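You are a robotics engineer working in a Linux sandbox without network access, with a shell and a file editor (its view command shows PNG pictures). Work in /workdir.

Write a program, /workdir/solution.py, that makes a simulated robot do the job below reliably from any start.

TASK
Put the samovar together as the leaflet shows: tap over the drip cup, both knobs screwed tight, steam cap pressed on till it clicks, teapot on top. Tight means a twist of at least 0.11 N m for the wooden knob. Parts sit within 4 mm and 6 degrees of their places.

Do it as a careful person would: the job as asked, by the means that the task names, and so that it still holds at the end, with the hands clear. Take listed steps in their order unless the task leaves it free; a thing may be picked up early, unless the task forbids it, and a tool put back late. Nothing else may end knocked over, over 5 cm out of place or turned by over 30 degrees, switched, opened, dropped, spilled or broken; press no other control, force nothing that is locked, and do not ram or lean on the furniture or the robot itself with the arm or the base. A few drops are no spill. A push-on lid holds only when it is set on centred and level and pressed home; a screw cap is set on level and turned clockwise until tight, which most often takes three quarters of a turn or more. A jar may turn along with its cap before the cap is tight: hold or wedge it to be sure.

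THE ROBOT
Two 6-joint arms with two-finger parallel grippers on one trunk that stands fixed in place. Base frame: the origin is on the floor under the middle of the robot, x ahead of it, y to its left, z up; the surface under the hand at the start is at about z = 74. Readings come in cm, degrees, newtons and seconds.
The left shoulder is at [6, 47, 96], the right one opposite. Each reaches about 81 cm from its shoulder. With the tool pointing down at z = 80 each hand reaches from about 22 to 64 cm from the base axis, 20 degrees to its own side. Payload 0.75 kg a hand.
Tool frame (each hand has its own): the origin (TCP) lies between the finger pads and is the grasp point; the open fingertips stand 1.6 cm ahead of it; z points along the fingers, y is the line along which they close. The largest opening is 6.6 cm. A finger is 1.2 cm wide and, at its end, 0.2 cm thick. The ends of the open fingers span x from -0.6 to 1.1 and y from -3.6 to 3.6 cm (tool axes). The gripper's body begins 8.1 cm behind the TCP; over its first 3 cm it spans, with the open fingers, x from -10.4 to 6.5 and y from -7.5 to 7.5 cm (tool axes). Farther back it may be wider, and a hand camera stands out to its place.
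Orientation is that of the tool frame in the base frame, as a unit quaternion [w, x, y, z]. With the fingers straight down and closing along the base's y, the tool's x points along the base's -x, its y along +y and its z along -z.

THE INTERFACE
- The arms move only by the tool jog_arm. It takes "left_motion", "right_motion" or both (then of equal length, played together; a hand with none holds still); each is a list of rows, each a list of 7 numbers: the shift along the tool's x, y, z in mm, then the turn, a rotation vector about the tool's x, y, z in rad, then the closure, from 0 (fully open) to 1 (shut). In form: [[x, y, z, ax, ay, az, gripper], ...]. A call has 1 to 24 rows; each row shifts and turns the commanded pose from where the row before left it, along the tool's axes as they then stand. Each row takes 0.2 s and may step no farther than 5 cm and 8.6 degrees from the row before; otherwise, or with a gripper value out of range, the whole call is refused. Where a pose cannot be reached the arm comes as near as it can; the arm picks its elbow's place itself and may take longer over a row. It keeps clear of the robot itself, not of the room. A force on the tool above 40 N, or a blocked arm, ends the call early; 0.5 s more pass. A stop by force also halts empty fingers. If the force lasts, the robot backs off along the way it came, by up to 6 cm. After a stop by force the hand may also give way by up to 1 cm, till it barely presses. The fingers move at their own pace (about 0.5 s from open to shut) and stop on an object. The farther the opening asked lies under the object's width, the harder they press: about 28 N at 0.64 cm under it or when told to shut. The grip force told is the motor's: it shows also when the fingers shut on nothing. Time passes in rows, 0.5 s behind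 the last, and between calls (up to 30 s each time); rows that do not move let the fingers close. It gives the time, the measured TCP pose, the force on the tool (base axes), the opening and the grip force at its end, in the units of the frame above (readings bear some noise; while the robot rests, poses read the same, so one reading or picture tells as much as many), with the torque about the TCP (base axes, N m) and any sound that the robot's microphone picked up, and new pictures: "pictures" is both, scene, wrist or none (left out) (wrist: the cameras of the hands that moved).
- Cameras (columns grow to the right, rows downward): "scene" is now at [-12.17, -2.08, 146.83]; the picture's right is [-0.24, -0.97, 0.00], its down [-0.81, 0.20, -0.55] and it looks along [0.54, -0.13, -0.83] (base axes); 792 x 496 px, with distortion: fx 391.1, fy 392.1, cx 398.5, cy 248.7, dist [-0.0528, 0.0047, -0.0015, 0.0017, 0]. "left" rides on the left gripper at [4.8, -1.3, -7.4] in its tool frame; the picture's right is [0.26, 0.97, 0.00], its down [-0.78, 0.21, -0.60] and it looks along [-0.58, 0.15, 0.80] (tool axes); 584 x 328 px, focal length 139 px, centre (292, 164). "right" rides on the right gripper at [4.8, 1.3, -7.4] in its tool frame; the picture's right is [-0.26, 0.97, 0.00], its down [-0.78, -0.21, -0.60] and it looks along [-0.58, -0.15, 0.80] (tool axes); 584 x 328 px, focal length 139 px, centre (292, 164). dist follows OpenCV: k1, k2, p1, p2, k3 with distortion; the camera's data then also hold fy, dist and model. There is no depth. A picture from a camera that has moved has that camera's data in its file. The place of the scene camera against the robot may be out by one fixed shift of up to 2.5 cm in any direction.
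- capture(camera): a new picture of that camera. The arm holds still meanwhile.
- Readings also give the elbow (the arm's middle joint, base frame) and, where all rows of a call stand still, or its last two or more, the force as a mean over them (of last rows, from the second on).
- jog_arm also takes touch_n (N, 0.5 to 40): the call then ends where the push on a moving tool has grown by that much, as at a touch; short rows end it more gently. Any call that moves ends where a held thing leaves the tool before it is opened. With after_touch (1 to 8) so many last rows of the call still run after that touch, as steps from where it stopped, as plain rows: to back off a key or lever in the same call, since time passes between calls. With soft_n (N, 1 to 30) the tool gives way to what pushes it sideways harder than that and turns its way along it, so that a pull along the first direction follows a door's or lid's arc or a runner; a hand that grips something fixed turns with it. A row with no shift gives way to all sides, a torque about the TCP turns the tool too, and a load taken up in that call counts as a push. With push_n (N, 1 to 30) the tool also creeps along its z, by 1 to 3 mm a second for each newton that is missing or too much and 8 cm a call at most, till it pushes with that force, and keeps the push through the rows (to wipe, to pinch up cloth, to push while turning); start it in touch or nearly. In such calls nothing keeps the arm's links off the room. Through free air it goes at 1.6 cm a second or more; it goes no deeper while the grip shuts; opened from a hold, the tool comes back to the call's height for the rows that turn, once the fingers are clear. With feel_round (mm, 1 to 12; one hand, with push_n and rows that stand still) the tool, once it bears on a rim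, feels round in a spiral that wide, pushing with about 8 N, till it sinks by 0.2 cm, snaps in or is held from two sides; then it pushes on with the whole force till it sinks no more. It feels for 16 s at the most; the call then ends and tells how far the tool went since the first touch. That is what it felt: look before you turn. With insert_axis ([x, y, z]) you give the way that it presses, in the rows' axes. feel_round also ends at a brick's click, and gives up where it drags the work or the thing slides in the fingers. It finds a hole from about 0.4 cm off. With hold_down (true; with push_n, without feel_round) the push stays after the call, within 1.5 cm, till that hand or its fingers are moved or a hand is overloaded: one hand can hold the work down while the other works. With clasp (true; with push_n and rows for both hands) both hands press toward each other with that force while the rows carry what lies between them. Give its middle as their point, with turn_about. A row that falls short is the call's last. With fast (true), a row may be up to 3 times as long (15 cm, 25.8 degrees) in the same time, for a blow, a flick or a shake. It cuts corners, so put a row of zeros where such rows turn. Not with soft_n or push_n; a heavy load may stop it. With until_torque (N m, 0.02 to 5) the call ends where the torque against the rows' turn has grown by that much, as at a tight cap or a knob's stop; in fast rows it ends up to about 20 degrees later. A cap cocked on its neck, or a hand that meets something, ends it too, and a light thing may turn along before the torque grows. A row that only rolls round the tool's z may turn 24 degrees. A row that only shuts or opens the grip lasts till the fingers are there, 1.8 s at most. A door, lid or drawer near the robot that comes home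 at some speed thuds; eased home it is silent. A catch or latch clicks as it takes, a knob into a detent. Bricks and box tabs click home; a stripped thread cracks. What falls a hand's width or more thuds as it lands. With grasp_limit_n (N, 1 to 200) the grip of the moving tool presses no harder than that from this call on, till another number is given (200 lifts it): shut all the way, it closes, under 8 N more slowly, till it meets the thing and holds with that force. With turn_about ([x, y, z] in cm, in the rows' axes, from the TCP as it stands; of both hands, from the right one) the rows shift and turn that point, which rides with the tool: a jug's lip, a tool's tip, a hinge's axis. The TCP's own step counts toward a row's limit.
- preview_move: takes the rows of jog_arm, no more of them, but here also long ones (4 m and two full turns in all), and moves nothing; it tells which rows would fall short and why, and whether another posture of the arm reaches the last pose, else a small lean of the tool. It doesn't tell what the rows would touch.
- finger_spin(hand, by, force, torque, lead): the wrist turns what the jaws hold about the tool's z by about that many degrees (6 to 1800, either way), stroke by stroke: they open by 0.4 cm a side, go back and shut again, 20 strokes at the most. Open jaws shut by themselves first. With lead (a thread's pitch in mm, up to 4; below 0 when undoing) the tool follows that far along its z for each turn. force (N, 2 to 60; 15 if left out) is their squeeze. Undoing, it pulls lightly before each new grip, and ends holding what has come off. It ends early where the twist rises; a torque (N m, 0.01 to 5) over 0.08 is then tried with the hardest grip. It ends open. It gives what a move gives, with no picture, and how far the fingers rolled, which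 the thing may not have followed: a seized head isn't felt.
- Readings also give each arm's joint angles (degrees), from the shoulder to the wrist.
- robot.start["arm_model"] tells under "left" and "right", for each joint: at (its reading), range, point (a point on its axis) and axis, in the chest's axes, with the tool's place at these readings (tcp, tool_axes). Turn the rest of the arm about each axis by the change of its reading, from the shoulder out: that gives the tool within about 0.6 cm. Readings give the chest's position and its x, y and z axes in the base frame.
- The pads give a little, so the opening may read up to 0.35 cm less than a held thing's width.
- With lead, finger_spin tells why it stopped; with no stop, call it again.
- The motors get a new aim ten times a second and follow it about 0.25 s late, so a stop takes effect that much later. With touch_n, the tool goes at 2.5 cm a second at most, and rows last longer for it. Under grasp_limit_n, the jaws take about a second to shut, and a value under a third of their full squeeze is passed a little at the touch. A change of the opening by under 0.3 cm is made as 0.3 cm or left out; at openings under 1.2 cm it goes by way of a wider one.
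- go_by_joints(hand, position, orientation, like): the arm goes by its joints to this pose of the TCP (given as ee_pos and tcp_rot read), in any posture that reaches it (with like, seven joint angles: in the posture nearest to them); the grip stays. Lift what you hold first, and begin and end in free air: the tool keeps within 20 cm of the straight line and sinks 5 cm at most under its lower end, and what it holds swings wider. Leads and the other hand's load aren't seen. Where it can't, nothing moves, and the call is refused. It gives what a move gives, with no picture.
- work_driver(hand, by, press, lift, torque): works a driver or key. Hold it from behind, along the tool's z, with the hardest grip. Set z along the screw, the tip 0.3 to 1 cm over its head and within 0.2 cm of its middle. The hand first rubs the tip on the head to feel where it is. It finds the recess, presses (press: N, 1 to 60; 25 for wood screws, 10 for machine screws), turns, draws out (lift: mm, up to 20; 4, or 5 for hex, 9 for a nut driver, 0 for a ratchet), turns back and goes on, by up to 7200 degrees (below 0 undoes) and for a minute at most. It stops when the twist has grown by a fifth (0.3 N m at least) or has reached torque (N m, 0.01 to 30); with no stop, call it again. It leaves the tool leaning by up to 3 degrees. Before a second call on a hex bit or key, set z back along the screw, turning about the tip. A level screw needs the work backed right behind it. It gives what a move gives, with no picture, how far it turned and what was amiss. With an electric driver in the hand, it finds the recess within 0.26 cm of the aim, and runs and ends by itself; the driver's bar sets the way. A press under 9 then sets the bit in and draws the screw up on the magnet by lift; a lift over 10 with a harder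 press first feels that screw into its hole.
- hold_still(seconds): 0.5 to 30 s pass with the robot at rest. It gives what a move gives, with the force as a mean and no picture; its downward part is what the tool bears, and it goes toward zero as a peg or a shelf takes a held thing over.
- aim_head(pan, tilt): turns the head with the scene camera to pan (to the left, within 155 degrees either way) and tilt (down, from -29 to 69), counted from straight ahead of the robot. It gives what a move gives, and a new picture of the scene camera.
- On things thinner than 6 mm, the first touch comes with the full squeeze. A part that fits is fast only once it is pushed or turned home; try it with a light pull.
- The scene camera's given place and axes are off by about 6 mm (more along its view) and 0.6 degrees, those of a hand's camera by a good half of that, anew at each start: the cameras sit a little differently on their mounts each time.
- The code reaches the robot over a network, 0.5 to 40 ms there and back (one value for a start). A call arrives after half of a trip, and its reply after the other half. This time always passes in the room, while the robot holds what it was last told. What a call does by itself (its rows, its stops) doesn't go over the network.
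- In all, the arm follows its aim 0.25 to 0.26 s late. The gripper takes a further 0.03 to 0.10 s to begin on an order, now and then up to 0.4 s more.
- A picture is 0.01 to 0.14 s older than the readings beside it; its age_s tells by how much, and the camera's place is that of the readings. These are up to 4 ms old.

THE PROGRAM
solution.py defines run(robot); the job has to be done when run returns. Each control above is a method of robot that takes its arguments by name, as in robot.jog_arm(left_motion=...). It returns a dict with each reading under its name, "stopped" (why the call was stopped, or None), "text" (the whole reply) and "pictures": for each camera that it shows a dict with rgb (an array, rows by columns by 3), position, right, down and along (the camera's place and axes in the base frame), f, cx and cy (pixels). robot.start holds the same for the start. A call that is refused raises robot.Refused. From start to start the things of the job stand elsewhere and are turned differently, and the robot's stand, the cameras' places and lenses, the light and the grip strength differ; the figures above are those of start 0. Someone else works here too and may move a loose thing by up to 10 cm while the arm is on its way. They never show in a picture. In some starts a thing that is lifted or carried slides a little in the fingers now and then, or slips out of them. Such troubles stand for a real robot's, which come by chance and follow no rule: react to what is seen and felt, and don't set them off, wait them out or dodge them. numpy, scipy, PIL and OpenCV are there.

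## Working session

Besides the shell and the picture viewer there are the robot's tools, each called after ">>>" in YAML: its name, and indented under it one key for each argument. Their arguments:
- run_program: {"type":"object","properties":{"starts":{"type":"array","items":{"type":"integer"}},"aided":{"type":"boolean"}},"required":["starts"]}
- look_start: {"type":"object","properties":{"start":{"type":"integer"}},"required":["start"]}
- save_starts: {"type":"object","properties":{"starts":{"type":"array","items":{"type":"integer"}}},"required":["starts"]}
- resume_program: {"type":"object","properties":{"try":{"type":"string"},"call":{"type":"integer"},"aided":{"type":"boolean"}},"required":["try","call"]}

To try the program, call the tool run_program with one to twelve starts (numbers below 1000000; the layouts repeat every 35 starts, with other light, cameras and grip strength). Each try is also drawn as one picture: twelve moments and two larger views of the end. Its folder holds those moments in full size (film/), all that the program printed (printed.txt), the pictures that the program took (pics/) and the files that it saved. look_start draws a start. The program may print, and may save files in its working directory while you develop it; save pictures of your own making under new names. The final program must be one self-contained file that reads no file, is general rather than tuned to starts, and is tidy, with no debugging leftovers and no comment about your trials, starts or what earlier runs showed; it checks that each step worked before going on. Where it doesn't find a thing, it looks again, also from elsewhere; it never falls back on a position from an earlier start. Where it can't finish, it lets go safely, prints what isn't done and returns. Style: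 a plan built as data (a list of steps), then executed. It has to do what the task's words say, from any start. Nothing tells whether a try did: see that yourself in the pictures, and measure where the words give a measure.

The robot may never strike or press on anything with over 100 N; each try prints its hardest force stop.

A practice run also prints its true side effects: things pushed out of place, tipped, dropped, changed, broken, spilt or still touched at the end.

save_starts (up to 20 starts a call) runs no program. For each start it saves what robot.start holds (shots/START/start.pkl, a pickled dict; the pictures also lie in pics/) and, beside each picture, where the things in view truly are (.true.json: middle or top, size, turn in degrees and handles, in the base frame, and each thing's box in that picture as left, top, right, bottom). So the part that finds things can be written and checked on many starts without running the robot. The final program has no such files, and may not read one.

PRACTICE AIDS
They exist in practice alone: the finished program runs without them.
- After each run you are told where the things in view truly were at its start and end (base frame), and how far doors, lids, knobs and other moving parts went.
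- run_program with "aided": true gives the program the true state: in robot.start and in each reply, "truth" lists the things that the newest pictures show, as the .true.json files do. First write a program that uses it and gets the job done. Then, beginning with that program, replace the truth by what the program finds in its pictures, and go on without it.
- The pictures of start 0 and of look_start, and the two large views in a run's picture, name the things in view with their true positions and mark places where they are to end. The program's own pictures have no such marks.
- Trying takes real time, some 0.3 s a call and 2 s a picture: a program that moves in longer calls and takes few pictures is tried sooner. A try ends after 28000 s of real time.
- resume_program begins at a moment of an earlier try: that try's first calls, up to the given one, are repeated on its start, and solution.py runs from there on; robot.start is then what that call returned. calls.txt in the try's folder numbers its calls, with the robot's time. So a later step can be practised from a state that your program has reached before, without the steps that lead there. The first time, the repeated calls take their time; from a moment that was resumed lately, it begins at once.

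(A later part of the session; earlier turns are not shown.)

```bash
cd /workdir/dev; cat src/82_survey.py src/85_planner.py
```

```text
# ---------------------------------------------------------------- survey

# Places of the tool, pointing down, and the headings in which the left hand looks from them; the right one
# takes their mirror images. The second lot serves only while a part is missing.
VANTAGES = [[(31, 22, 100, -90), (40, 32, 101, 0)], [(32, 16, 100, 90), (50, 22, 102, -100), (44, 20, 102, 120), (28, 4, 101, 0)]]
RESTING_ARM = Shape(50, [], [(0, 0, 17, 0, 50)])


class Surveyor(Rig):
    """Moves the arms through free air, and finds the parts and the table's edges."""

    def __init__(self, robot):
        super().__init__(robot)
        self.table = np.zeros((0, 2))

    def missing(self):
        return [name for name in PARTS if name not in self.known and name != 'leaflet']

    def park(self, hand):
        if abs(self.arms[hand].joints - PARKED[hand]).max() > 5:
            self.go_alone(hand, PARKED[hand])

    def go(self, hand, joints):
        """Bring an arm to these readings on a clear path, with the other arm parked."""
        other = HANDS[hand == 'left']
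        self.park(other)
        self.go_alone(hand, joints, [(RESTING_ARM, shift(20, SHOULDERS[other][1], 100))])

    def go_alone(self, hand, joints, extra=()):
        arm, balls = self.arms[hand], hand_balls(self.reply[hand + '_width'])
        held = [name for name in self.belief.riders(hand) if name in self.known]
        for name in held:
            own = shape_balls(PARTS[name].shape)
            balls = np.vstack([balls, np.c_[apply(inv(arm.tool) @ self.belief.pose(name), own[:, :3]), own[:, 3]]])
        errors = self.belief.flaws[hand][LASTING]
        path = find_path(hand, arm.joints + errors, joints + errors, balls, self.things(held) + list(extra))
        if path is None:
            raise Trouble(f'no clear path for the {hand} arm')
        arm.travel(np.array(path[1:]) - errors)

    def wake(self):
        """Bring the arms out of the head's view, and turn it to the table."""
        for hand in HANDS:
            self.calibrate(hand, self.robot.start['pictures'][hand])
            self.arms[hand].jump(PARKED[hand])
        head = Picture(self.call('aim_head', pan=0, tilt=50)['pictures']['scene'])
        self.belief.enter('scene camera', head.pose, spread(1.3, 1.3, .6, .6))

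    def note_leaflet(self, picture):
        picture.pose = self.belief.pose(picture.camera)
        pose = locate_leaflet(picture, tones(picture))
        if pose is not None:
            self.belief.enter('leaflet', pose, spread(1, .1, .1, 2))
            self.known = ['leaflet'] + [name for name in self.known if name != 'leaflet']

    def note_table(self, picture):
        picture.pose = self.belief.pose(picture.camera)
        points = np.vstack([self.table, table_points(picture, tones(picture))])
        self.table = cv2.convexHull(points.astype(np.float32))[:, 0].astype(float)

    def scan(self, picture):
        self.study(picture)
        for name in self.missing():
            self.find(picture, name)

    def survey(self):
        """Look with the head, then with the hands, till every part is found."""
        first = not len(self.table)
        for hand in HANDS:
            self.park(hand)
        pictures = [self.picture('scene')]
        if first:
            self.note_leaflet(pictures[0])
        self.scan(pictures[0])
        for places, hand in itertools.product(VANTAGES, HANDS):
            side = np.sign(SHOULDERS[hand][1])
            for x, y, z, yaw in places:
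                joints = solve(hand, shift(x, y * side, z) @ turn(Z, yaw * side) @ DOWN)
                wanted = self.missing() or first and places is VANTAGES[0]
                if wanted and clearance(*arm_balls(hand, joints, hand_balls(WIDEST)), self.things()) > 3:
                    self.go(hand, joints)
                    pictures.append(self.picture(hand))
                    self.scan(pictures[-1])
                    self.note_table(pictures[-1])
        if first:
            self.note_leaflet(pictures[0])
            self.note_table(pictures[0])
        if self.missing():
            raise Trouble('not found: ' + ', '.join(self.missing()))
# ---------------------------------------------------------------- planner
# A hold is a hand with one of a part's grips. Costs tell how awkward a hold is; inf where it can't be had.

Leg = namedtuple('Leg', 'cost hand grips grip goal final')
NO_LEG = Leg(np.inf, *[None] * 5)
RELAY_COST = 4.
RELAY_WEIGHTS = {'urn': 3, 'tap key': 2, 'ring lid': 1.5}
MOST_TORQUE = 10.55  # N m with which the shoulder still lifts
BORNE_IN_SLIDING = 4.5  # N
STUD_REACH, EASY_REACH = 54., 61.
PLACES = np.random.default_rng(0).uniform((22, -56, -180), (60, 56, 180), (1800, 3))


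def reach_costs(hand, tools, rise, opening, load):
    """For an arm that comes straight down to each tool pose."""
    balls, tilts = hand_balls(opening), np.degrees(np.arccos(np.clip(-tools[..., 2, 2], -1, 1)))
    handy = (abs(tools[..., 2, 1]) < .14) & (tilts < 60)
    handy[handy] = (tools[handy][:, 2, :3] @ balls[:, :3].T - balls[:, 3]).min(1, initial=0) + tools[handy][:, 2, 3] > TABLE + .05
    joints = solve(hand, np.array([tools[handy], raised(tools[handy], rise)]))
    slack = leeway(joints).min(0)
    costs = np.full(tilts.shape, np.inf)
    costs[handy] = (np.where(slack > 3, 2.5 * np.exp(-slack / 7), np.inf) + .5 * (tilts[handy] / 40) ** 2
                    + .2 * (joints[0, :, 3] / 45) ** 2)
    if load > BORNE_IN_SLIDING:
        excess = torques(hand, joints[0], load)[:, 1] - MOST_TORQUE
        costs[handy] += np.where(excess < 0, 3 * np.exp(excess / .4), np.inf)
    return costs


def room_costs(hand, tools, rise, opening, things):
    """For the open hand that comes straight down to each tool pose among things."""
    joints = solve(hand, np.array([raised(tools, height) for height in np.linspace(0, rise, 3)]))
    points, radii = arm_balls(hand, joints, hand_balls(opening))
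    gaps = clearance(points, radii, things, False, 2.5).min(0)
    return np.where((gaps > .1) & (clearance(points[0], radii, []) > .05), 3 * np.exp(-gaps / .6), np.inf)


def swing_costs(hand, tools, others):
    """A slanted hand that rolls far between two poses tilts its load on the way, and a heavy one swings in the fingers."""
    roll = solve(hand, tools)[..., 3::2].sum(-1) - solve(hand, others)[..., 3::2].sum(-1)
    tilts = np.degrees(np.arccos(np.clip(-tools[..., 2, 2], -1, 1)))
    return np.where(tilts * (1 - np.cos(np.radians(roll) / 2)) > 13, np.inf, 0)


def heavy(name):
    return PARTS[name].grips[0].load > BORNE_IN_SLIDING


def carrying_costs(name, poses, other):
    """The costs by pose and hold of carrying a part between each pose and the other one."""
    if not heavy(name):
        return np.zeros((len(poses), 1))
    return np.hstack([swing_costs(hand, poses[:, None] @ grips.tools, other @ grips.tools)
                      for hand, grips in itertools.product(HANDS, PARTS[name].grips)])


def holds(name):
    return [(hand, grips, tool) for hand in HANDS for grips in PARTS[name].grips for tool in grips.tools]


def holding_costs(name, poses, things=None, rise=0., most_load=np.inf):
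    """The costs by the part's pose, its turn and the hold. Without things, only the reach counts."""
    turned, tables = poses[:, None] @ turn(Z, PARTS[name].turns), []
    for hand, grips in itertools.product(HANDS, PARTS[name].grips):
        tools, height = turned[:, :, None] @ grips.tools, max(rise, grips.rise)
        costs = reach_costs(hand, tools, height, grips.opening, min(grips.load, most_load))
        if things is not None and np.isfinite(costs).any():
            costs[np.isfinite(costs)] += room_costs(hand, tools[np.isfinite(costs)], height, grips.opening, things)
        tables.append(costs)
    return np.concatenate(tables, -1)


def seating_costs(name, seat, things):
    costs = holding_costs(name, seat[None], things, STEPS[name].depth + 2.5)[0]
    if STEPS[name].finish == 'screw':
        costs[:, [tool[2, 2] > -.999 for _, _, tool in holds(name)]] = np.inf
    return costs


def cheapest_route(stops, ends):
    """The cost, the first hold and the rows of the cheapest way on from row 0.

    For each place, stops holds the costs by hold, and ends the cost of going from there straight to the seat.
    """
    worth = ends
    for _ in range(3):
        arrivals = stops + RELAY_COST + worth[:, None]
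        departures = stops + arrivals[1:].min(0)
        worth = np.minimum(ends, departures.min(1))
    rows = [0]
    while worth[rows[-1]] < ends[rows[-1]]:
        rows.append(1 + arrivals[1:, departures[rows[-1]].argmin()].argmin())
    return worth[0], departures[0].argmin(), rows


def make_leg(name, cost, hold, picks, puts, goal, final):
    """The leg with this hold, turned as suits best at its two ends."""
    hand, grips, tool = holds(name)[hold]
    first, last = (PARTS[name].turns[costs[:, hold].argmin()] for costs in (picks, puts))
    return Leg(cost, hand, grips, turn(Z, first) @ tool, goal @ turn(Z, last - first), final)


def slid(start, end, shares):
    step = between(start, end) * [1, 1, 0, 0, 0, 1]
    return np.array([nudge(start, step * share) for share in shares])


def gaps_to(name, poses, things, enough=4.):
    """How near a part would come to things in each of these poses."""
    balls = shape_balls(PARTS[name].shape)
    return clearance(apply(poses, balls[:, :3]), balls[:, 3], things, False, enough)


def stacked(name, site):
    """Where a part ends if the foot stands at site."""
    step = STEPS[name]
    return site if step.onto is None else stacked(step.onto, site) @ shift(step.seat)


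class Planner(Surveyor):
    """Chooses where the samovar is built, and how each part gets there."""

    def __init__(self, robot):
        super().__init__(robot)
        self.site, self.done = None, []

    def loose(self):
        return [name for name in STEPS if name not in self.done]

    def seat(self, name):
        """Where a part is to end, reckoned from what is in place under it."""
        step = STEPS[name]
        if step.onto is None:
            return self.site
        return (self.belief.pose(step.onto) if step.onto in self.done else self.seat(step.onto)) @ shift(step.seat)

    def table_margins(self, points):
        """How far inside the table's edges, and ahead of the platform, each set of points lies."""
        margins = points[..., 0].min(-1) - PLATFORM_FRONT
        for corner, (x, y) in zip(self.table, unit(np.roll(self.table, -1, 0) - self.table)):
            margins = np.minimum(margins, (points @ [-y, x, 0]).min(-1) - corner @ [-y, x])
        return margins

    def standing_costs(self, name, poses):
        """A part's base has to be on the table, and the rest of it had better be over it."""
        points = shape_balls(PARTS[name].shape)[:, :3]
        base, whole = (apply(poses, some[cv2.convexHull(np.float32(some[:, :2]), returnPoints=False)[:, 0]])
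                       for some in (points[points[:, 1] > -6.5], points))
        firm, ahead = self.table_margins(base) > 1, whole[..., 0].min(-1) - PLATFORM_FRONT
        costs = .4 * np.maximum(-self.table_margins(whole), 0) + np.maximum(2 - ahead, 0)
        return np.where(firm & (ahead > 1), costs, np.inf)

    def sliding_costs(self, name, goals, room):
        """What it takes to slide a part to each goal and to clear so much room round it."""
        paths = np.array([slid(self.belief.pose(name), goal, np.linspace(.1, 1, 8)) for goal in goals])
        costs = self.standing_costs(name, paths[:, 2:]).max(1)
        costs[norm(goals - self.belief.pose(name), axis=(1, 2)) < .01] = 0
        for other, (shape, pose) in zip(self.known, self.things()):
            if other != name:
                swept = gaps_to(name, paths, [(shape, pose)]).min(1) < 1.5
                covered = norm(goals[:, :2, 3] - pose[:2, 3], axis=1) < room + shape.radius
                weight = RELAY_WEIGHTS.get(other, 1) if other in self.loose() else 20
                costs += RELAY_COST * weight * (swept | covered & (other not in ('ash pan', 'grate', 'urn', 'leaflet'))) * (shape is not KNOB)
        return costs

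    def building_cost(self, site, picks):
        """What it takes to bring all parts onto a foot at this site."""
        cost, things = 0, self.things(STEPS) + [(FOOT, site)]
        for name in list(STEPS)[1:]:
            puts = seating_costs(name, stacked(name, site), things).min(0)
            own_side = np.repeat(np.isfinite(picks[name]).reshape(2, -1).any(1), len(puts) // 2)
            relay = RELAY_COST * (RELAY_WEIGHTS.get(name, 1) + ~own_side * (.8 if 'knob' in name else .2)) + min(picks[name].min(), 5)
            cost += (np.minimum(picks[name], relay) + puts).min()
            things = things + [(PARTS[name].shape, stacked(name, site))]
            if np.isinf(cost):
                break
        return cost

    def pair_knobs(self, site):
        """Give each knob the stud on its side."""
        knobs = [step.part for step in PLAN if step.finish == 'screw' and step.part in self.loose()]
        sides = np.array([(self.belief.pose(name)[1, 3], stacked(name, site)[1, 3]) for name in knobs])
        if len(knobs) == 2 and np.diff(sides, axis=0).prod() < 0:
            self.belief.swap(*knobs)

    def choose_site(self):
        """Choose the place for the foot at which all can be done with the least ado. False: it stands there."""
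        start = self.belief.pose('foot')
        grid = np.array(list(itertools.product(np.arange(27, 52.), np.arange(-24, 25., 2), range(-165, 166, 15))))
        sites = np.vstack([start[None], placed_at(grid + [0, 0, heading(start[:3, 0])], UPRIGHT)])
        shoulders = np.array([SHOULDERS[hand][:2] for hand in HANDS])
        reaches = norm(apply(sites, np.c_[STUDS + [SOCKET], [0] * 3])[..., None, :2] - shoulders, axis=-1).min(-1)
        effort = np.r_[0, 5 + norm(grid[:, :2] - start[:2, 3], axis=1) / 10 + abs(grid[:, 2]) / 9]
        effort += np.exp((reaches - STUD_REACH - [0, 0, 4]) / .7).sum(1)
        guess = self.standing_costs('foot', sites)
        for name in list(STEPS)[1:]:
            shoulder = shoulders[norm(shoulders - self.belief.pose(name)[:2, 3], axis=1).argmin()]
            excess = norm(sites[:, :2, 3] - shoulder, axis=1) - EASY_REACH + 4 * (name == 'urn')
            guess += np.clip(excess / 2, 0, RELAY_COST) * RELAY_WEIGHTS.get(name, 1)
        best = np.union1d(np.argsort(effort + guess)[:400], 0)
        guess[best] -= self.standing_costs('foot', sites[best]).clip(0, 99)
        effort[best] += self.sliding_costs('foot', sites[best], 13)
        self.pair_knobs(start)
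        picks = {name: holding_costs(name, self.belief.pose(name)[None], self.things(STEPS))[0].min(0) for name in STEPS}
        costs = {}
        for k in [0, *best[np.argsort((effort + guess)[best])][:60]]:
            if len(costs) < 14 or np.isinf(min(costs.values())):
                costs[k] = effort[k] + self.building_cost(sites[k], picks)
        if np.isinf(min(costs.values())):
            raise Trouble('no place on the table is fit to build on')
        self.site = sites[min(costs, key=costs.get)]
        self.pair_knobs(self.site)
        return min(costs, key=costs.get) > 0

    def lifting_place(self, name):
        """A place nearby from which a heavy part can be lifted; None if it can be where it stands."""
        if not heavy(name):
            return None
        start = self.belief.pose(name)
        steps = np.array([(0, 0, 0)] + list(itertools.product(range(-12, 1, 2), range(-8, 9, 2), [0])))
        goals = np.array([shift(step) @ start for step in steps])
        costs = holding_costs(name, goals).min((1, 2))
        costs[1:] += 2 + norm(steps[1:], axis=1) / 10 + self.sliding_costs(name, goals[1:], -np.inf)
        return goals[costs.argmin()] if costs.argmin() else None

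    def spots(self, name):
        """Free places on the table for a part, upright or no farther from that than it is now, and what speaks against each."""
        pose = self.belief.pose(name)
        poses = placed_at(PLACES, UPRIGHT)
        for k, rest in enumerate(rest for rest in PARTS[name].rests + PARTS[name].falls if 0 < lean(rest) < lean(pose) + 10):
            poses[k::3] = placed_at(PLACES[k::3], rest)
        margins = self.table_margins(apply(poses, shape_balls(PARTS[name].shape)[:, :3]))
        gaps = np.minimum(gaps_to(name, poses, self.things([name]), 8), margins)
        costs = 2 * np.exp(-gaps / 3) + norm(poses[:, :3, 3] - pose[:3, 3], axis=1) / 150
        return poses[gaps > 2][:400], costs[gaps > 2][:400]

    def next_leg(self, name, without=(), keep_clear=()):
        """The first leg of the cheapest way to a part's seat.

        The last leg is planned for the time when the part's turn comes, and starts outside keep_clear.
        """
        earlier = list(itertools.takewhile(lambda other: other != name, self.loose()))
        built = [(PARTS[other].shape, self.seat(other)) for other in earlier]
        now, then = self.things([name, *without]), self.things([name, *without, *earlier]) + built
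        puts = seating_costs(name, self.seat(name), self.things(self.loose()) + built if earlier else now)

        def last_legs(poses, costs):
            gaps = gaps_to(name, poses, built + list(keep_clear))[:, None]
            crowding = np.where(gaps > 1.2, 3 * np.exp((1.2 - gaps) / .7), np.inf)
            return costs.min(1) + carrying_costs(name, poses, self.seat(name)) + puts.min(0) + crowding

        start = self.belief.pose(name)[None]
        picks = holding_costs(name, start, then)
        direct = last_legs(start, picks).min()
        last = make_leg(name, direct, last_legs(start, picks).argmin(), picks[0], puts, self.seat(name), True)
        if direct < RELAY_COST + puts.min() + 2 or np.isinf(puts.min()):
            return last if np.isfinite(direct) else NO_LEG
        spots, drawbacks = self.spots(name)
        spots, drawbacks = np.vstack([start, spots]), np.r_[0, drawbacks]
        stops = holding_costs(name, spots) + drawbacks[:, None, None] / 2
        ends, unsure, rows = last_legs(spots, stops).min(1), set(range(len(spots))), [0]
        swings = carrying_costs(name, spots, start)
        while unsure & set(rows):
            for row in unsure & set(rows):
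                stops[row] = holding_costs(name, spots[row, None], now)[0] + drawbacks[row] / 2
                ends[row] = last_legs(spots[row, None], holding_costs(name, spots[row, None], then) + drawbacks[row] / 2).min()
                unsure.remove(row)
            cost, hold, rows = cheapest_route(stops.min(1) + swings, ends)
        if len(rows) > 1:
            return make_leg(name, cost, hold, stops[0], stops[rows[1]], spots[rows[1]], False)
        return last if np.isfinite(direct) else NO_LEG

    def slide_leg(self, name, goal, without=()):
        """The leg that slides a part as far toward a goal as one grip allows."""
        start, around = self.belief.pose(name), self.things([name, *without])
        for share in (1, .7, .5, .3):
            path = slid(start, goal, np.linspace(0, share, 5))
            worst = holding_costs(name, path, around, most_load=BORNE_IN_SLIDING).max(0)
            if worst.min() < 6:
                break
        return make_leg(name, worst.min(), worst.min(0).argmin(), worst, worst, path[-1], share == 1)

    def leg_aside(self, name, leg):
        """The leg to a free place on the table for a part that is in the hand."""
        spots, costs = self.spots(name)
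        tools = spots @ leg.grip
        costs += reach_costs(leg.hand, tools, leg.grips.rise, leg.grips.opening, leg.grips.load)
        if heavy(name):
            costs += swing_costs(leg.hand, tools, self.arms[leg.hand].tool)
        near = np.isfinite(costs)
        if near.any():
            costs[near] += room_costs(leg.hand, tools[near], leg.grips.rise, leg.grips.opening, self.things([name]))
        if np.isinf(costs.min(initial=np.inf)):
            raise Trouble(f'no room to put the {name} down')
        return leg._replace(goal=spots[costs.argmin()], final=False)

    def blocker(self, name, plan):
        """A loose part that has to go before plan(without) finds a leg for this one, if there is any."""
        here = self.belief.pose(name)[:3, 3]
        others = sorted(set(self.loose()) - {name, 'foot'},
                        key=lambda other: norm(self.belief.pose(other)[:3, 3] - here) - PARTS[other].shape.radius)
        for count, other in enumerate(others[:4], 1):
            if np.isfinite(plan(others[:count]).cost):
                return other
        return None
```

```bash
cd /workdir/dev; cat src/50_parts.py src/77_finder.py; cat devhooks.py main.py build.sh ck.sh
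```

```text
# ---------------------------------------------------------------- parts
# A part's origin is the middle of its underside. The tap, the drip cup and the steam nipple lie toward -y.

STUDS = [(6.2, 0), (-6.2, 0)]
NIPPLE = (0, -5.8)
SOCKET = (0, -12.25)


class Shape:
    """What a part looks like (marks, opaque drums) and what room it takes (solid drums, with a bore)."""

    def __init__(self, height, edges, solid, opaque=(), outlines=lambda eye: [], screen=None):
        self.height = height
        self.edges = edges
        self.outlines = outlines
        self.opaque = opaque
        self.solid = np.array([(*drum, -9)[:6] for drum in solid], float)
        self.screen = screen or [(x, y, radius + .1, low, high) for x, y, radius, low, high, _ in self.solid]
        self.radius = (np.hypot(*self.solid[:, :2].T) + self.solid[:, 2]).max()

    def marks(self, eye):
        return np.vstack(self.edges + self.outlines(eye))


def plate_edges():
    sides = [turn(Z, angle)[:3, :3] for angle in (0, 90, 180, 270)]
    return ([line(side @ [-6, 6, 1.68], side @ [6, 6, 1.68], side @ Y, WARM) for side in sides[:2] + sides[3:]]
            + [line([s * 2.4, -6, 1.68], [s * 6, -6, 1.68], -Y, WARM) for s in (1, -1)]
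            + [line([s * 2.04, -7, 1.32], [s * 2.04, -12.5, 1.32], s * X, WARM) for s in (1, -1)])


def urn_outline(eye):
    handles = [rod([s * 11.63, -2.2, 10.47], [s * 11.63, 2.2, 10.47], .87, WARM, eye) for s in (1, -1)]
    pipes = [rod([0, y0, z0], [0, y1, z1], .5, WARM, eye) for y0, z0, y1, z1 in ((-8.6, 5, -10.8, 5), (-15.1, 4, -15.2, 2.4))]
    return handles + pipes + [outline([(1.08, 3.7), (1.14, 6.3)], WARM, eye, shift(SOCKET, 0), ends=False)]


def key_outline(eye):
    bow = [(.8, 3.05), (1.6, 4.33), (1.46, 5.64), (0, 6.3)]
    rows = [outline([(.45, 0), (.6, 2.4), (.9, 2.45), (.9, 2.75)], WARM, eye)]
    for side, face, ((x0, z0), (x1, z1)) in itertools.product((1, -1), (Y, -Y), zip(bow, bow[1:])):
        start, end = np.array([side * x0, 0, z0]) + .27 * face, np.array([side * x1, 0, z1]) + .27 * face
        rim = unit(np.array([side * (z1 - z0), 0, x0 - x1]))
        if (eye - start) @ rim * ((eye - start) @ face) < 0:
            rows.append(line(start, end, rim + face, WARM, pitch=.25))
    return rows


def knob_outline(eye):
    rows = outline([(1.03, 0), (1.02, 1.15), (1.25, 1.6), (1.26, 3.05), (.68, 3.6)], BROWN, eye)
    rows[rows[:, 2] < .1, 12] = WARM
    return [rows]


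def teapot_outline(eye):
    body = [(2.8, .3), (3.7, 1.2), (4.25, 2.4), (4.63, 3.7), (4.46, 5), (3.92, 6.1), (3.4, 6.8)]
    rods = [((4.9, 3.7), (5.9, 4.4), .7), ((6.3, 5.8), (7.25, 7.5), .43), ((-5.15, 6.5), (-6.35, 6.25), .42),
            ((-6.9, 4.8), (-7.05, 5.55), .42)]
    return [outline(body, BRIGHT, eye, ends=False)] + [rod([x0, 0, z0], [x1, 0, z1], radius, BRIGHT, eye)
                                                        for (x0, z0), (x1, z1), radius in rods]


FOOT = Shape(
    6.2, plate_edges() + [ring(4.25, 6.2, WARM, -1), ring(4.2, 6.2, BRIGHT, 1), ring(3.6, 6.2, DARK),
                          ring(2.66, 3.02, WARM, at=(0, -15.15))],
    [(0, 0, 4.25, 3.8, 6.2, 3.55), (0, 0, 4.25, 1.7, 3.8, 2.8), (0, 0, 6.3, 0, 1.7), (0, -8, 2.4, .8, 1.4),
     (0, -11.5, 2.4, .8, 1.4), (0, -15.15, 2.7, 0, 3.1)] + [(x, y, 2.2, 0, 1.7) for x in (-4.4, 4.4) for y in (-4.4, 4.4)],
    opaque=[(0, 0, 3.4, 1.8, 6.1), (0, 0, 4.1, 1.8, 5.5), (0, -15.15, 2.3, 1.5, 2.8)])
PAN = Shape(
    2., [ring(2.6, 2, BRIGHT), ring(2.39, 2, DARK), ring(.53, 2, BRIGHT)],
    [(0, 0, 2.6, 0, 2, 2.35), (0, 0, 2.6, 0, .25), (0, 0, .55, 0, 2)], screen=[(0, 0, 2.7, 0, 2)])
GRATE = Shape(
    2.8, [ring(3.35, .3, DARK, -1), ring(3.35, 0, DARK, 1)],
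    [(0, 0, 3.35, 0, .35), (0, 0, .6, 0, 2.8)], opaque=[(0, 0, .7, 0, 2.8)])
URN = Shape(
    17.8, [ring(8.05, 12.96, WARM, -1), ring(7.45, 12.96, DARK), ring(2.47, 17.8, BRIGHT), ring(2.1, 17.8, DARK),
           ring(1.16, 6.5, WARM, at=SOCKET), ring(.67, 6.5, DARK, at=SOCKET)],
    [(0, 0, 8.4, 4, 13), (0, 0, 6.8, 1.5, 4), (0, 0, 3.4, 0, 1.5), (0, 0, 2.4, 13, 17.8, 2.1), (0, -9.5, 1.2, 4.4, 5.6),
     (*SOCKET, 1.15, 3.5, 6.5), (0, -14, .7, 4.2, 5.5), (0, -15.1, .6, 2.2, 5)]
    + [(s * x, y, 1.3, 7.5, top) for s in (1, -1) for x, top in ((9.4, 9.5), (11.3, 11.4)) for y in (-2.2, 0, 2.2)],
    opaque=[(0, 0, 2.05, 3, 17.7), (0, 0, 7.3, 2, 12.8), (0, 0, 8., 5, 11.5)],
    outlines=urn_outline)
KEY = Shape(
    6.3, [], [(0, 0, .6, 0, 2.4), (0, 0, .9, 2.4, 2.8)] + [(x, 0, .35, 3 + abs(x), 6.3 - abs(x) / 2) for x in np.arange(-1.25, 1.3, .5)],
    opaque=[(0, 0, .8, 2.5, 2.7)] + [(x, 0, .22, 2.8 + 1.2 * abs(x), 6.1 - abs(x) / 2) for x in np.arange(-1.2, 1.3, .3)],
    outlines=key_outline, screen=[(0, 0, .9, 0, 3), (0, 0, 1.6, 3, 6.3)])
LID = Shape(
    3.4, [ring(8.1, .9, WARM), ring(7.56, 1, LINE), ring(3.97, 1, LINE), ring(2.55, 3.4, DARK), ring(.27, 1.84, DARK, at=NIPPLE)],
    [(0, 0, 8.1, 0, 1, 2.55), (0, 0, 2.95, 1, 3.4, 2.55), (*NIPPLE, .5, 1, 1.9)] + [(*at, .3, 1, 1.7) for at in STUDS],
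    opaque=[(0, 0, 2.45, 1, 3.3), (0, 0, 2.9, 1.1, 2.9)],
    outlines=lambda eye: [outline([(.29, 1.), (.29, 1.75)], COOL, eye, shift(at, 0)) for at in STUDS])
LID_PINS = Shape(3.4, LID.edges[-1:], LID.solid, LID.opaque, LID.outlines)
KNOB = Shape(
    3.6, [ring(1.05, .13, GLINT, 1)], [(0, 0, 1.05, 0, 1.3), (0, 0, 1.25, 1.3, 3.6)],
    opaque=[(0, 0, .95, .05, 1.6), (0, 0, 1.18, 1.65, 3.05)], outlines=knob_outline)
CAP_PROFILE = [(.92, 0), (.95, 1.59), (.43, 2.1)]
CAP = Shape(2.1, [ring(.95, 1.59, BRIGHT, 1)], [(0, 0, .95, 0, 2.1)], outlines=lambda eye: [outline(CAP_PROFILE, WARM, eye)])
CAP_BEFORE_BRASS = Shape(
    2.1, [ring(.95, 1.59, EITHER, 1), ring(.43, 2.1, EITHER)], CAP.solid, outlines=lambda eye: [outline(CAP_PROFILE, EITHER, eye)])
CROWN = Shape(
    4.5, [ring(4.25, 4.5, WARM), ring(2.57, 3.19, DARK)],
    [(0, 0, 4.25, 3.2, 4.5, 4.05), (0, 0, 4.25, 2.8, 3.2, 2.55), (0, 0, 2.9, 0, 2.8, 2.55)],
    screen=[(0, 0, 4.35, 2.8, 4.5), (0, 0, 3, 0, 2.8)])
TEAPOT = Shape(
    7.9, [ring(2.78, 7.95, BRIGHT, -1), ring(2.25, 7.88, DARK, 1), ring(2.33, 6.9, DARK, -1)],
    [(0, 0, 4.55, 2, 5.4), (0, 0, 3.4, 0, 2), (0, 0, 3.7, 5.4, 6.3), (0, 0, 2.7, 6.3, 7.9, 2.24), (5.3, 0, 1, 2.5, 4.5),
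     (6.8, 0, 1.1, 4, 7.8), (-4.8, 0, .9, 2.4, 6.9), (-6.5, 0, 1, 2.8, 6.9)],
    opaque=[(0, 0, 1.9, 1, 6), (0, 0, 4.2, 2.6, 5.2)], outlines=teapot_outline)
TEAPOT_LID = Shape(
    3.3, [ring(2.8, .7, BRIGHT, -1), ring(2.8, .6, BRIGHT, 1), ring(2.59, .87, LINE, 1)],
    [(0, 0, 2.1, 0, .6), (0, 0, 2.8, .6, 1), (0, 0, 1.8, 1, 1.5), (0, 0, .78, 1.5, 3.3)], opaque=[(0, 0, .8, 1.5, 3.3)])
BLOCK = Shape(
    2.2, [line(side @ [-a, b, 2.2], side @ [a, b, 2.2], side @ Y, WARM, -side @ Y)
          for side, a, b in [(turn(Z, angle)[:3, :3], *((3, 2), (2, 3))[angle // 90 % 2]) for angle in (0, 90, 180, 270)]],
    [(x, 0, 2.5, 0, 2.2) for x in (-1.3, 1.3)])
LEAFLET = Shape(
    27., [np.zeros((0, 13))], [(x, y, radius, bottom, top) for y, radius, bottom, top in ((0, 10.5, 0, 9), (1, 7.5, 9, 18), (2, 4.5, 18, 27))
                               for x in np.linspace(radius - 22, 22 - radius, 7)] + [(x, -7, 3.5, 0, 9) for x in (-19, 19)])
# ---------------------------------------------------------------- finder

PLAIN = 1.  # likeness and share of marks, added, from which a part counts as found


def tones(picture):
    """Masks of a picture by material, judged against the green of the table, and the stretch that the table covers."""
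    rgb = cv2.GaussianBlur(picture.rgb, (0, 0), .6) + 4
    green = (rgb[..., 1] > 1.17 * rgb[..., 0]) & (rgb[..., 1] > rgb[..., 2]) & (picture.free > 0)
    ratio = np.log(rgb / np.median(rgb[green if green.any() else ~green], 0))
    light = ratio[..., 1]
    red, blue = ratio[..., 0] - light, ratio[..., 2] - light
    grey, black = (red > .14) & (red < .6) & (blue > -.05), (light < -.55) & (blue > -.25) & (red + blue > .1) & (red < .5)
    table = (red < .14) & (abs(blue) < .3) & (light < .4) & ~black & (picture.free > 0)
    _, labels, sizes, _ = cv2.connectedComponentsWithStats(cv2.erode(table.astype(np.uint8), np.ones((3, 3))))
    stretch = np.isin(labels, 1 + np.flatnonzero(sizes[1:, 4] > sizes[1:, 4].max(initial=0) / 6)).astype(np.uint8)
    if stretch.any():
        cv2.fillConvexPoly(stretch, cv2.convexHull(cv2.findNonZero(stretch)), 1)
    return {'table': table, 'stretch': stretch, 'black': black,
            'steel': grey & (abs(light) < .6), 'white': grey & (light > .35),
            'brass': (blue < -.45) & (red > .1) & (red < .8 - .3 * (blue + .45)),
            'brown': (red > .5) & (light < -.1) & (blue > -1.2), 'wood': (red > .45) & (light > -.3) & (abs(blue + .45) < .35)}


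def hide_platform(picture):
    pixels = np.indices(picture.free.shape[::-1]).T
    picture.free[picture.on_level(pixels, PLATFORM_TOP)[:, 0].reshape(picture.free.shape) < PLATFORM_FRONT - .5] = 0


def values_at(image, picture, points):
    """An image's values where points show; 0 where they don't."""
    pixels = picture.project(points)
    shown = picture.sees(pixels)
    column, row = np.moveaxis(np.rint(pixels * shown[..., None]).astype(int), -1, 0)
    return image[row, column] * shown


def hulls(picture, shape, pose, margin=0.):
    """The outlines, in pixels, of a shape's drums that lie ahead of the camera."""
    circle = turn(Z, range(0, 360, 30))[:, :3, 0]
    drums = [apply(pose, np.vstack([circle * (radius + margin) + (x, y, z) for z in (bottom - margin, top + margin)]))
             for x, y, radius, bottom, top, _ in shape.solid]
    drums = [drum[(drum - picture.pose[:3, 3]) @ picture.pose[:3, 2] > 1] for drum in drums]
    return [cv2.convexHull(np.rint(picture.project(drum).clip(-3e3, 3e3)).astype(np.int32)) for drum in drums if len(drum)]


def covered(picture, things):
    """A copy of the picture without the things (shape, pose) that are accounted for."""
    rest = copy.copy(picture)
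    rest.free = picture.free.copy()
    for shape, pose in things:
        for hull in hulls(picture, shape, pose, .3):
            cv2.fillConvexPoly(rest.free, hull, 0)
    return rest


def likeness(picture, masks, part, pose):
    """How well a part's silhouette is filled with its material and surrounded by table; at most 1."""
    layers = np.zeros((3, *picture.free.shape), np.uint8)
    for layer, margin in zip(layers, (-.1, .15, .8 + part.shape.radius / 15)):
        for hull in hulls(picture, part.shape, pose, margin):
            cv2.fillConvexPoly(layer, hull, 1)
    left, top, width, height = cv2.boundingRect(layers[2])
    box = np.s_[top:top + height, left:left + width]
    inside, edge, near, free = (image[box] > 0 for image in (*layers, picture.free))
    own, other = masks[part.tone][box], ~masks['table'][box]
    if (inside & free).sum() < .55 * inside.sum() + 5 or not (near & ~edge & free).any():
        return -1.
    return (.6 * own + .4 * other)[inside & free].mean() - (.6 * own + .6 * other)[near & ~edge & free].mean() - .3 * (~free[inside]).mean()


def candidates(picture, masks, part, rest, middle, span):
    """Poses on the table within span of middle at which a part would show in its own colour."""
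    shape, centre = part.shape, apply(rest, part.shape.height / 2 * Z[None])
    pitch = np.clip(shape.radius / 5, .4, 1)
    places = np.mgrid[-span:span:pitch, -span:span:pitch, :1].reshape(3, -1).T + [*middle, 0]
    places = places[(places[:, 0] > PLATFORM_FRONT - 2) & (places[:, 0] < 85) & (abs(places[:, 1]) < 65)]
    fill = cv2.blur(((.7 * masks[part.tone] + .3 * ~masks['table']) * masks['stretch']).astype(np.float32), (3, 3))
    core = centre + np.vstack([np.eye(3), -np.eye(3)]) * min(shape.radius / 2, 4)
    places = places[values_at(fill, picture, core + places[:, None]).mean(1) > .3]
    period = 360 / len(part.turns) if lean(rest) < 1 else 360
    yaws = np.arange(0, period if period > 15 and shape is not LID else 1, min(80 / shape.radius, 22.5))
    poses = np.concatenate([placed_at(places + yaw * Z, shift(-centre[0, :2], 0) @ rest) for yaw in yaws])
    points = shape_balls(shape)[:, :3]
    merits = values_at(fill, picture, apply(poses, points[::len(points) // 50 + 1])).mean(1)
    chosen = []
    while len(chosen) < 60 and merits.max(initial=0) > .35:
        near = np.flatnonzero(norm(poses[:, :2, 3] - poses[merits.argmax(), :2, 3], axis=1) < shape.radius + 1)
        chosen += list(poses[near[np.argsort(-merits[near])[:30:3]]])
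        merits[near] = 0
    return sorted(chosen, key=lambda pose: -likeness(picture, masks, part, pose))


def swung(shape, pose, yaw):
    """A pose turned about the vertical through the middle of the shape's axis."""
    middle = pose[:3, 3] + pose[:3, 2] * shape.height / 2
    return shift(middle) @ turn(Z, yaw) @ shift(-middle) @ pose


def evidence(share, seen):
    """What a fit's marks say for it; those that are missing speak against it."""
    return seen * (share - .4)


def locate(picture, masks, part, rests, middle, span):
    """A part's pose on the table as fitted, and as it rests exactly; None where it doesn't show plainly."""
    def fit(start):
        pose, _, share, seen = refine(picture, part.shape, start, start, spread(1, .1, 1.5, 12))
        return likeness(picture, masks, part, pose), share, seen, pose

    found = []
    for rest in rests:
        fits = [fit(pose) for pose in candidates(picture, masks, part, rest, middle, span)[:4]]
        alike, share, _, pose = max(fits, key=lambda fit: fit[0] + fit[1], default=(-1, 0, 0, None))
        if alike + share > .5 and (part.turns != ANY_TURN or lean(pose) > 45):
            if part.shape is LID:
                fits = [fit(best_turn(picture, LID_PINS, pose, np.pi))]
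            else:
                fits += [fit(swung(part.shape, pose, yaw)) for yaw in np.arange(0, 360, 15 if part.shape.radius > 6 else 30)]
            most = max(fit[2] for fit in fits)
            alike, share, _, pose = max(fits, key=lambda fit: fit[0] + evidence(*fit[1:3]) / most)
        if alike + share > PLAIN:
            found.append((alike + share, pose, placed_at(np.array([[*pose[:2, 3], heading((pose @ inv(rest))[:3, 0])]]), rest)[0]))
        say('    locate', f'{alike:.2f} {share:.2f}', None if pose is None else pose[:3, 3])  #dev
    return max(found, key=lambda fit: fit[0])[1:] if found else None


def vanished(picture, masks, shape, pose):
    """Whether bare table shows where a thing should be."""
    inside = np.zeros_like(picture.free)
    for hull in hulls(picture, shape, pose, -.1):
        cv2.fillConvexPoly(inside, hull, 1)
    shown = inside & picture.free > 0
    return shown.sum() > .3 * inside.sum() + 10 and masks['table'][shown].mean() > .65


def table_points(picture, masks):
    """Places near enough to the camera at which it shows the table."""
    rows, columns = np.nonzero(cv2.erode((masks['table'] & masks['stretch']).astype(np.uint8), np.ones((5, 5)))[::3, ::3])
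    points = picture.on_level(np.c_[np.r_[columns, 0], np.r_[rows, 0]] * 3, TABLE)[:-1]
    return points[norm(points - picture.pose[:3, 3], axis=1) < 1.7 * (picture.pose[2, 3] - TABLE), :2]


def locate_leaflet(picture, masks):
    """The leaflet's pose, from the line on which its white face meets the table; None if there is none."""
    poses = placed_at(np.mgrid[55:95., -50:51:2, -135:-44:3].reshape(3, -1).T, shift(0, 0, TABLE))
    along = np.linspace(-20, 20, 14)
    face = apply(poses, np.array([(x, -9.65 + .45 * z, z) for x in along for z in (.5, 3)]))
    front = apply(poses, np.array([(x, -10.6, 0) for x in along] + [(x, -9, 0) for x in (-24, -22.5, 22.5, 24)]))
    merits = values_at(masks['white'], picture, face).mean(1) + values_at(masks['table'], picture, front).mean(1)
    return poses[merits.argmax()] if merits.max() > 1.3 else None
import pickle,sys,traceback
np.set_printoptions(precision=2,suppress=True,linewidth=200)
LOG=[];VIEWS=[];TRUTH={}
TN={'samovar foot':'foot','ash pan':'ash pan','iron grate':'grate','samovar urn':'urn','tap key':'tap key','ring lid':'ring lid','wooden knob':'knob','steam cap':'steam cap','samovar crown':'crown','small teapot':'teapot','small teapot lid':'teapot lid','key block':'key block'}
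TOFF={'foot':[0,5.9,0],'urn':[0,3.8,0],'teapot':[-.1,0,0]}
TH={'foot':6.2,'ash pan':2,'grate':2.8,'urn':17.8,'tap key':6.3,'ring lid':3.4,'knob':3.6,'steam cap':2.1,'crown':4.5,'teapot':7.9,'teapot lid':3.3,'key block':2.2}
def say(*a):
    with open('say.txt','a') as f: print(f'[{len(LOG)}]',*a,file=f)
def tpose(t):
    n=TN[t['name']]
    if t['tilt']>45: return shift(t['centre'])@turn(Z,t['yaw'])@turn(Y,t['tilt'])@shift(0,0,-TH[n]/2)
    return shift(t['centre'])@turn(Z,t['yaw'])@shift(TOFF.get(n,[0,0,0]))@shift(0,0,-TH[n]/2)
def record(rig,control,arguments):
    r=rig.reply;LOG.append((control,arguments if control!='jog_arm' else None,{**{k:v for k,v in r.items() if k!='arm_model'},'aims':{h:a.aim for h,a in getattr(rig,'arms',{}).items()}}))
    if r['stopped']: say('STOPPED',control,r['stopped'])
    for l in r['text'].split('\n'):
        if 'sound' in l or 'hear' in l or 'microphone' in l: say('SOUND',l)
def record_shot(rig,shot):
    rig.reply={**rig.reply,**shot};record(rig,'capture',None)
def true_of(rig,name):
    n='knob' if 'knob' in name else name
    c=[t for t in rig.reply.get('truth',[]) if TN.get(t['name'])==n]
    if c: return min(c,key=lambda t:norm(tpose(t)[:3,3]-rig.belief.pose(name)[:3,3]))
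def overlay(p,shape,pose,n=300,screens=()):
    half=max(shape.radius,shape.height/2)*1.15+.8
    c=pose[:3,3]+pose[:3,2]*shape.height*.6;o=p.pose[:3,3]
    z=unit(c-o);d=norm(c-o);x=unit(np.cross(p.pose[:3,1],z));y=np.cross(z,x)
    u=np.linspace(-half,half,n);U,V=np.meshgrid(u,u)
    im=cv2.remap(p.rgb,p.project(c+U[...,None]*x+V[...,None]*y).astype(np.float32),None,cv2.INTER_CUBIC)
    im=np.clip(255*(np.maximum(im,0)/255)**.75,0,255).astype(np.uint8)
    P,px,nr,ti=placed_marks(p,shape,pose,screens)
    if len(P):
        off,pl=edge_offsets(p,px,nr,ti,1.5,.7)
        for Q,a,b in zip(P-o,off,pl):
            uv=(np.array([Q@x,Q@y])/(Q@z)*d/half+1)*(n-1)/2
            cv2.circle(im,tuple(np.rint(np.clip(uv,-999,999)*4).astype(int)),5,(0,0,255) if b>.3 and abs(a)<.7 else (255,0,0),-1,cv2.LINE_AA,2)
    return im
def trace_spot(rig,picture,camera,name,shape,screens,pose,step,share,seen,count,surprise,good):
    t=true_of(rig,name) if name not in HANDS else None
    d=norm(pose[:3,3]-picture.pose[:3,3])
    say('    spot',name.ljust(11),'ok ' if good else 'BAD',f'd{d:.0f} sh{share:.2f} n{seen}/{count} sur{surprise:.1f}',step[:3],np.degrees(step[3:]).round(1),'' if t is None else f"true-fit {tpose(t)[:3,3]-pose[:3,3]} yaw {wrap(t['yaw']-heading(pose[:3,0])):.0f} tilt {t['tilt']}")
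    VIEWS.append((len(LOG),name,camera,picture.pose.copy(),pose.copy(),[(n,rig.belief.pose(n)) for n in rig.known if n!=name],good,share))
def dump():
    pickle.dump((LOG,VIEWS),open('log.pkl','wb'))
def true_gap(w,name):
    t=true_of(w,name)
    if not t: return ''
    return f"TRUE z {t['foot_top_z']} c {t['centre']} tilt {t['tilt']} yaw {t['yaw']} belief-err {w.belief.pose(name)[:3,3]-tpose(t)[:3,3]}"
def checkpoint(w,step):
    say('STEP',step.part,'t',w.reply['time'])
    st={k:v for k,v in w.__dict__.items() if k not in ('robot','arms','reply')}
    arms={h:{k:v for k,v in a.__dict__.items() if k not in ('call','belief')} for h,a in w.arms.items()}
    with open(f'ck{len(LOG)}.pkl','wb') as f: pickle.dump(({**st,'belief':w.belief.__dict__,'held':None},arms,step.part),f)
def restore(robot,path):
    st,arms,part=pickle.loads(path);w=Builder.__new__(Builder);w.__dict__.update(st);w.belief=Belief.__new__(Belief);w.belief.__dict__.update(st['belief'])
    w.robot,w.reply=robot,robot.start;w.arms={h:Arm(h,w.call,w.belief) for h in HANDS}
    for h in HANDS: w.arms[h].__dict__.update(arms[h])
    return w,part
_run=run
def run(robot):
    try:
        if globals().get('CK'):
            w,part=restore(robot,CK)
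            for step in PLAN[list(STEPS).index(part):list(STEPS).index(globals().get('LAST','teapot lid'))+1]:
                if not w.attempt(step): break
            w.withdraw()
        else:
            if globals().get('LAST'): del PLAN[list(STEPS).index(LAST)+1:]
            _run(robot)
    except Exception as e:
        say(traceback.format_exc());print('ERR',repr(e))
    dump()
#!/bin/bash
# dev build: all modules + hooks + optional experiment file
cd /workdir/dev
{ for f in src/*.py; do cat $f; echo; echo; done; cat devhooks.py; [ -n "$1" ] && cat "$@"; } > /workdir/solution.py
python3 -c "import ast;ast.parse(open('/workdir/solution.py').read())"
#!/bin/bash
# ck.sh RUNDIR N [LAST]: last.py that restores checkpoint N
python3 - "$@" <<'P'
import sys,base64,zlib
b=base64.b64encode(zlib.compress(open(f'/workdir/runs/{sys.argv[1]}/ck{sys.argv[2]}.pkl','rb').read())).decode()
open('/workdir/dev/last.py','w').write(f"import base64,zlib\nLOG.extend([None]*{sys.argv[2]})\nCK=zlib.decompress(base64.b64decode('{b}'))\n"+(f"LAST={sys.argv[3]!r}\n" if len(sys.argv)>3 else ''))
P
```

```bash
cd /workdir/dev; python3 fin.py 027 2>&1 | cut -c1-220 | head -30; cat fin.py | head -40; cat src/10_geometry.py | sed -n 1,70p | grep -n "def \|^[A-Z]"; grep -n "def refine" -A22 src/40_vision.py
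```

```text
101 urn/foot 0.09 z0.0 y-1 t0 | ap key/urn 0.10 z-0.0 y1 t0 | ng lid/urn 0.13 z-0.0 y1 t0 | crown/ lid 39.47 z-21.2 y-142 t0 | teapot/rown 24.29 z-3.2 y-101 t0 | teapot/urn 25.07 z-8.6 y118 t0 | ot lid/apot 70.95 z-7.3 y
102 urn/foot 13.96 z-5.7 y67 t12 | ap key/urn 0.47 z-1.7 y179 t12 | ng lid/urn 1.25 z0.6 y-62 t12 | crown/ lid 49.03 z-16.1 y-97 t0 | teapot/rown 16.86 z-3.2 y-36 t0 | teapot/urn 50.24 z-2.9 y165 t0 | ot lid/apot 14.75 z
104 urn/foot 0.12 z0.0 y-1 t0 | ap key/urn 0.03 z-0.0 y176 t0 | ng lid/urn 0.19 z-0.0 y-0 t0 | crown/ lid 34.92 z-21.2 y-154 t0 | teapot/rown 20.03 z-3.2 y170 t0 | teapot/urn 43.13 z-8.6 y16 t0 | ot lid/apot 23.07 z-7.3 
105 urn/foot 28.75 z-4.7 y166 t2 | ap key/urn 33.42 z-4.9 y-18 t0 | ng lid/urn 46.47 z-13.1 y-178 t0 | crown/ lid 23.69 z-3.4 y52 t0 | teapot/rown 19.38 z-3.2 y-114 t0 | teapot/urn 79.30 z-3.9 y120 t0 | ot lid/apot 21.27
108 urn/foot 40.71 z-5.2 y-35 t2 | ap key/urn 18.68 z-4.4 y44 t0 | ng lid/urn 57.05 z-12.6 y-117 t0 | crown/ lid 17.93 z-3.4 y165 t0 | teapot/rown 14.94 z-3.2 y26 t0 | teapot/urn 81.03 z-3.4 y74 t0 | ot lid/apot 32.61 z-
109 urn/foot 0.09 z-0.0 y-1 t0 | ap key/urn 0.05 z0.0 y1 t0 | ng lid/urn 0.26 z0.0 y0 t0 | crown/ lid 0.14 z-0.0 y110 t0 | teapot/rown 0.10 z0.0 y-110 t0 | teapot/urn 0.13 z15.8 y0 t0 | ot lid/apot 0.13 z-0.1 y116 t0
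110 urn/foot 0.19 z-0.0 y-2 t0 | ap key/urn 0.04 z0.0 y-1 t0 | ng lid/urn 0.07 z0.0 y0 t0 | crown/ lid 0.10 z-0.0 y-1 t0 | teapot/rown 0.34 z0.0 y-1 t0 | teapot/urn 0.39 z15.8 y-2 t0 | ot lid/apot 0.12 z-0.1 y144 t0
111 urn/foot 0.12 z-0.0 y-0 t0 | ap key/urn 33.57 z-8.3 y-105 t99 | ng lid/urn 32.54 z-17.8 y1 t0 | crown/ lid 18.29 z-3.4 y5 t0 | teapot/rown 18.65 z-3.2 y43 t0 | teapot/urn 52.14 z-8.6 y49 t0 | ot lid/apot 20.03 z-7.3 
113 urn/foot 0.21 z0.0 y1 t0 | ap key/urn 0.03 z-0.0 y2 t0 | ng lid/urn 0.04 z-0.0 y-0 t0 | crown/ lid 53.76 z-21.2 y-90 t0 | teapot/rown 13.00 z-3.2 y-94 t0 | teapot/urn 49.77 z-8.6 y176 t0 | ot lid/apot 27.32 z-7.3 y10
117 urn/foot 0.15 z-0.0 y-1 t0 | ap key/urn 0.07 z0.0 y1 t0 | ng lid/urn 0.12 z0.0 y0 t0 | crown/ lid 0.28 z-0.0 y167 t0 | teapot/rown 0.15 z0.0 y-167 t0 | teapot/urn 0.10 z15.8 y0 t0 | ot lid/apot 0.05 z-0.1 y-118 t0
# fin.py RUN: final true misfits from the last truth in the log
exec(open('lib.py').read())
for d in sorted(glob.glob('/workdir/runs/'+sys.argv[1]+'*')):
    try: L,V=pickle.load(open(d+'/log.pkl','rb'))
    except: continue
    T={}
    for l in L[-60:]:
        if l:
            for t in l[2].get('truth',[]): T[t['name']]=t
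    P={TN[n]:(tpose(t),t) for n,t in T.items() if n in TN};out=[]
    for n,on in (('urn','foot'),('tap key','urn'),('ring lid','urn'),('crown','ring lid'),('teapot','crown'),('teapot','urn'),('teapot lid','teapot')):
        if n in P and on in P:
            o=inv(P[on][0])@P[n][0];s=STEPS[n].seat
            out.append(f"{n[-6:]}/{on[-4:]} {norm(o[:2,3]-s[:2]):.2f} z{o[2,3]-s[2]:.1f} y{heading(o[:3,0]):.0f} t{P[n][1]['tilt']}")
    print(d[-3:],' | '.join(out))
4:X, Y, Z = np.eye(3)
7:def turn(axis, degrees):
16:def shift(*vector):
22:def apply(pose, points):
26:def nudge(pose, step):
34:def between(start, end):
40:def unit(vectors):
44:def wrap(degrees):
48:def heading(vector):
52:def lean(pose):
57:def spread(across, up, tilt, yaw):
62:def raised(poses, height):
66:def placed_at(places, rest):
108:def refine(picture, shape, pose, prior, doubt, screens=(), rounds=ROUNDS):
109-    """Fit a shape to the picture's edges, starting at pose and held by a prior with covariance doubt.
110-
111-    Returns the pose, the picture's information about it, the share of marks found and their number.
112-    """
113-    stiffness = inv(doubt)
114-    for reach, blur in rounds:
115-        points, pixels, normals, tints = placed_marks(picture, shape, pose, screens)
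116-        if len(points) < 8:
117-            return pose, np.zeros((6, 6)), 0., 0
118-        offsets, plain = edge_offsets(picture, pixels, normals, tints, reach, blur)
119-        slopes = pixel_slopes(picture, points, normals, pose[:3, 3])
120-        pull, step, misses = between(pose, prior), np.zeros(6), offsets * .4
121-        for _ in range(5):
122-            weights = plain / (1 + (misses / (.3 * reach)) ** 2) ** 2 / (.5 + .1 * reach ** 2)
123-            information = slopes.T * weights @ slopes
124-            step = np.linalg.solve(information + stiffness, slopes.T * weights @ offsets + stiffness @ pull)
125-            misses = offsets - slopes @ step
126-        pose = nudge(pose, step)
127-    found = plain * np.exp(-(misses / .8) ** 2)
128-    return pose, information, found.mean(), len(points)
129-
130-
```

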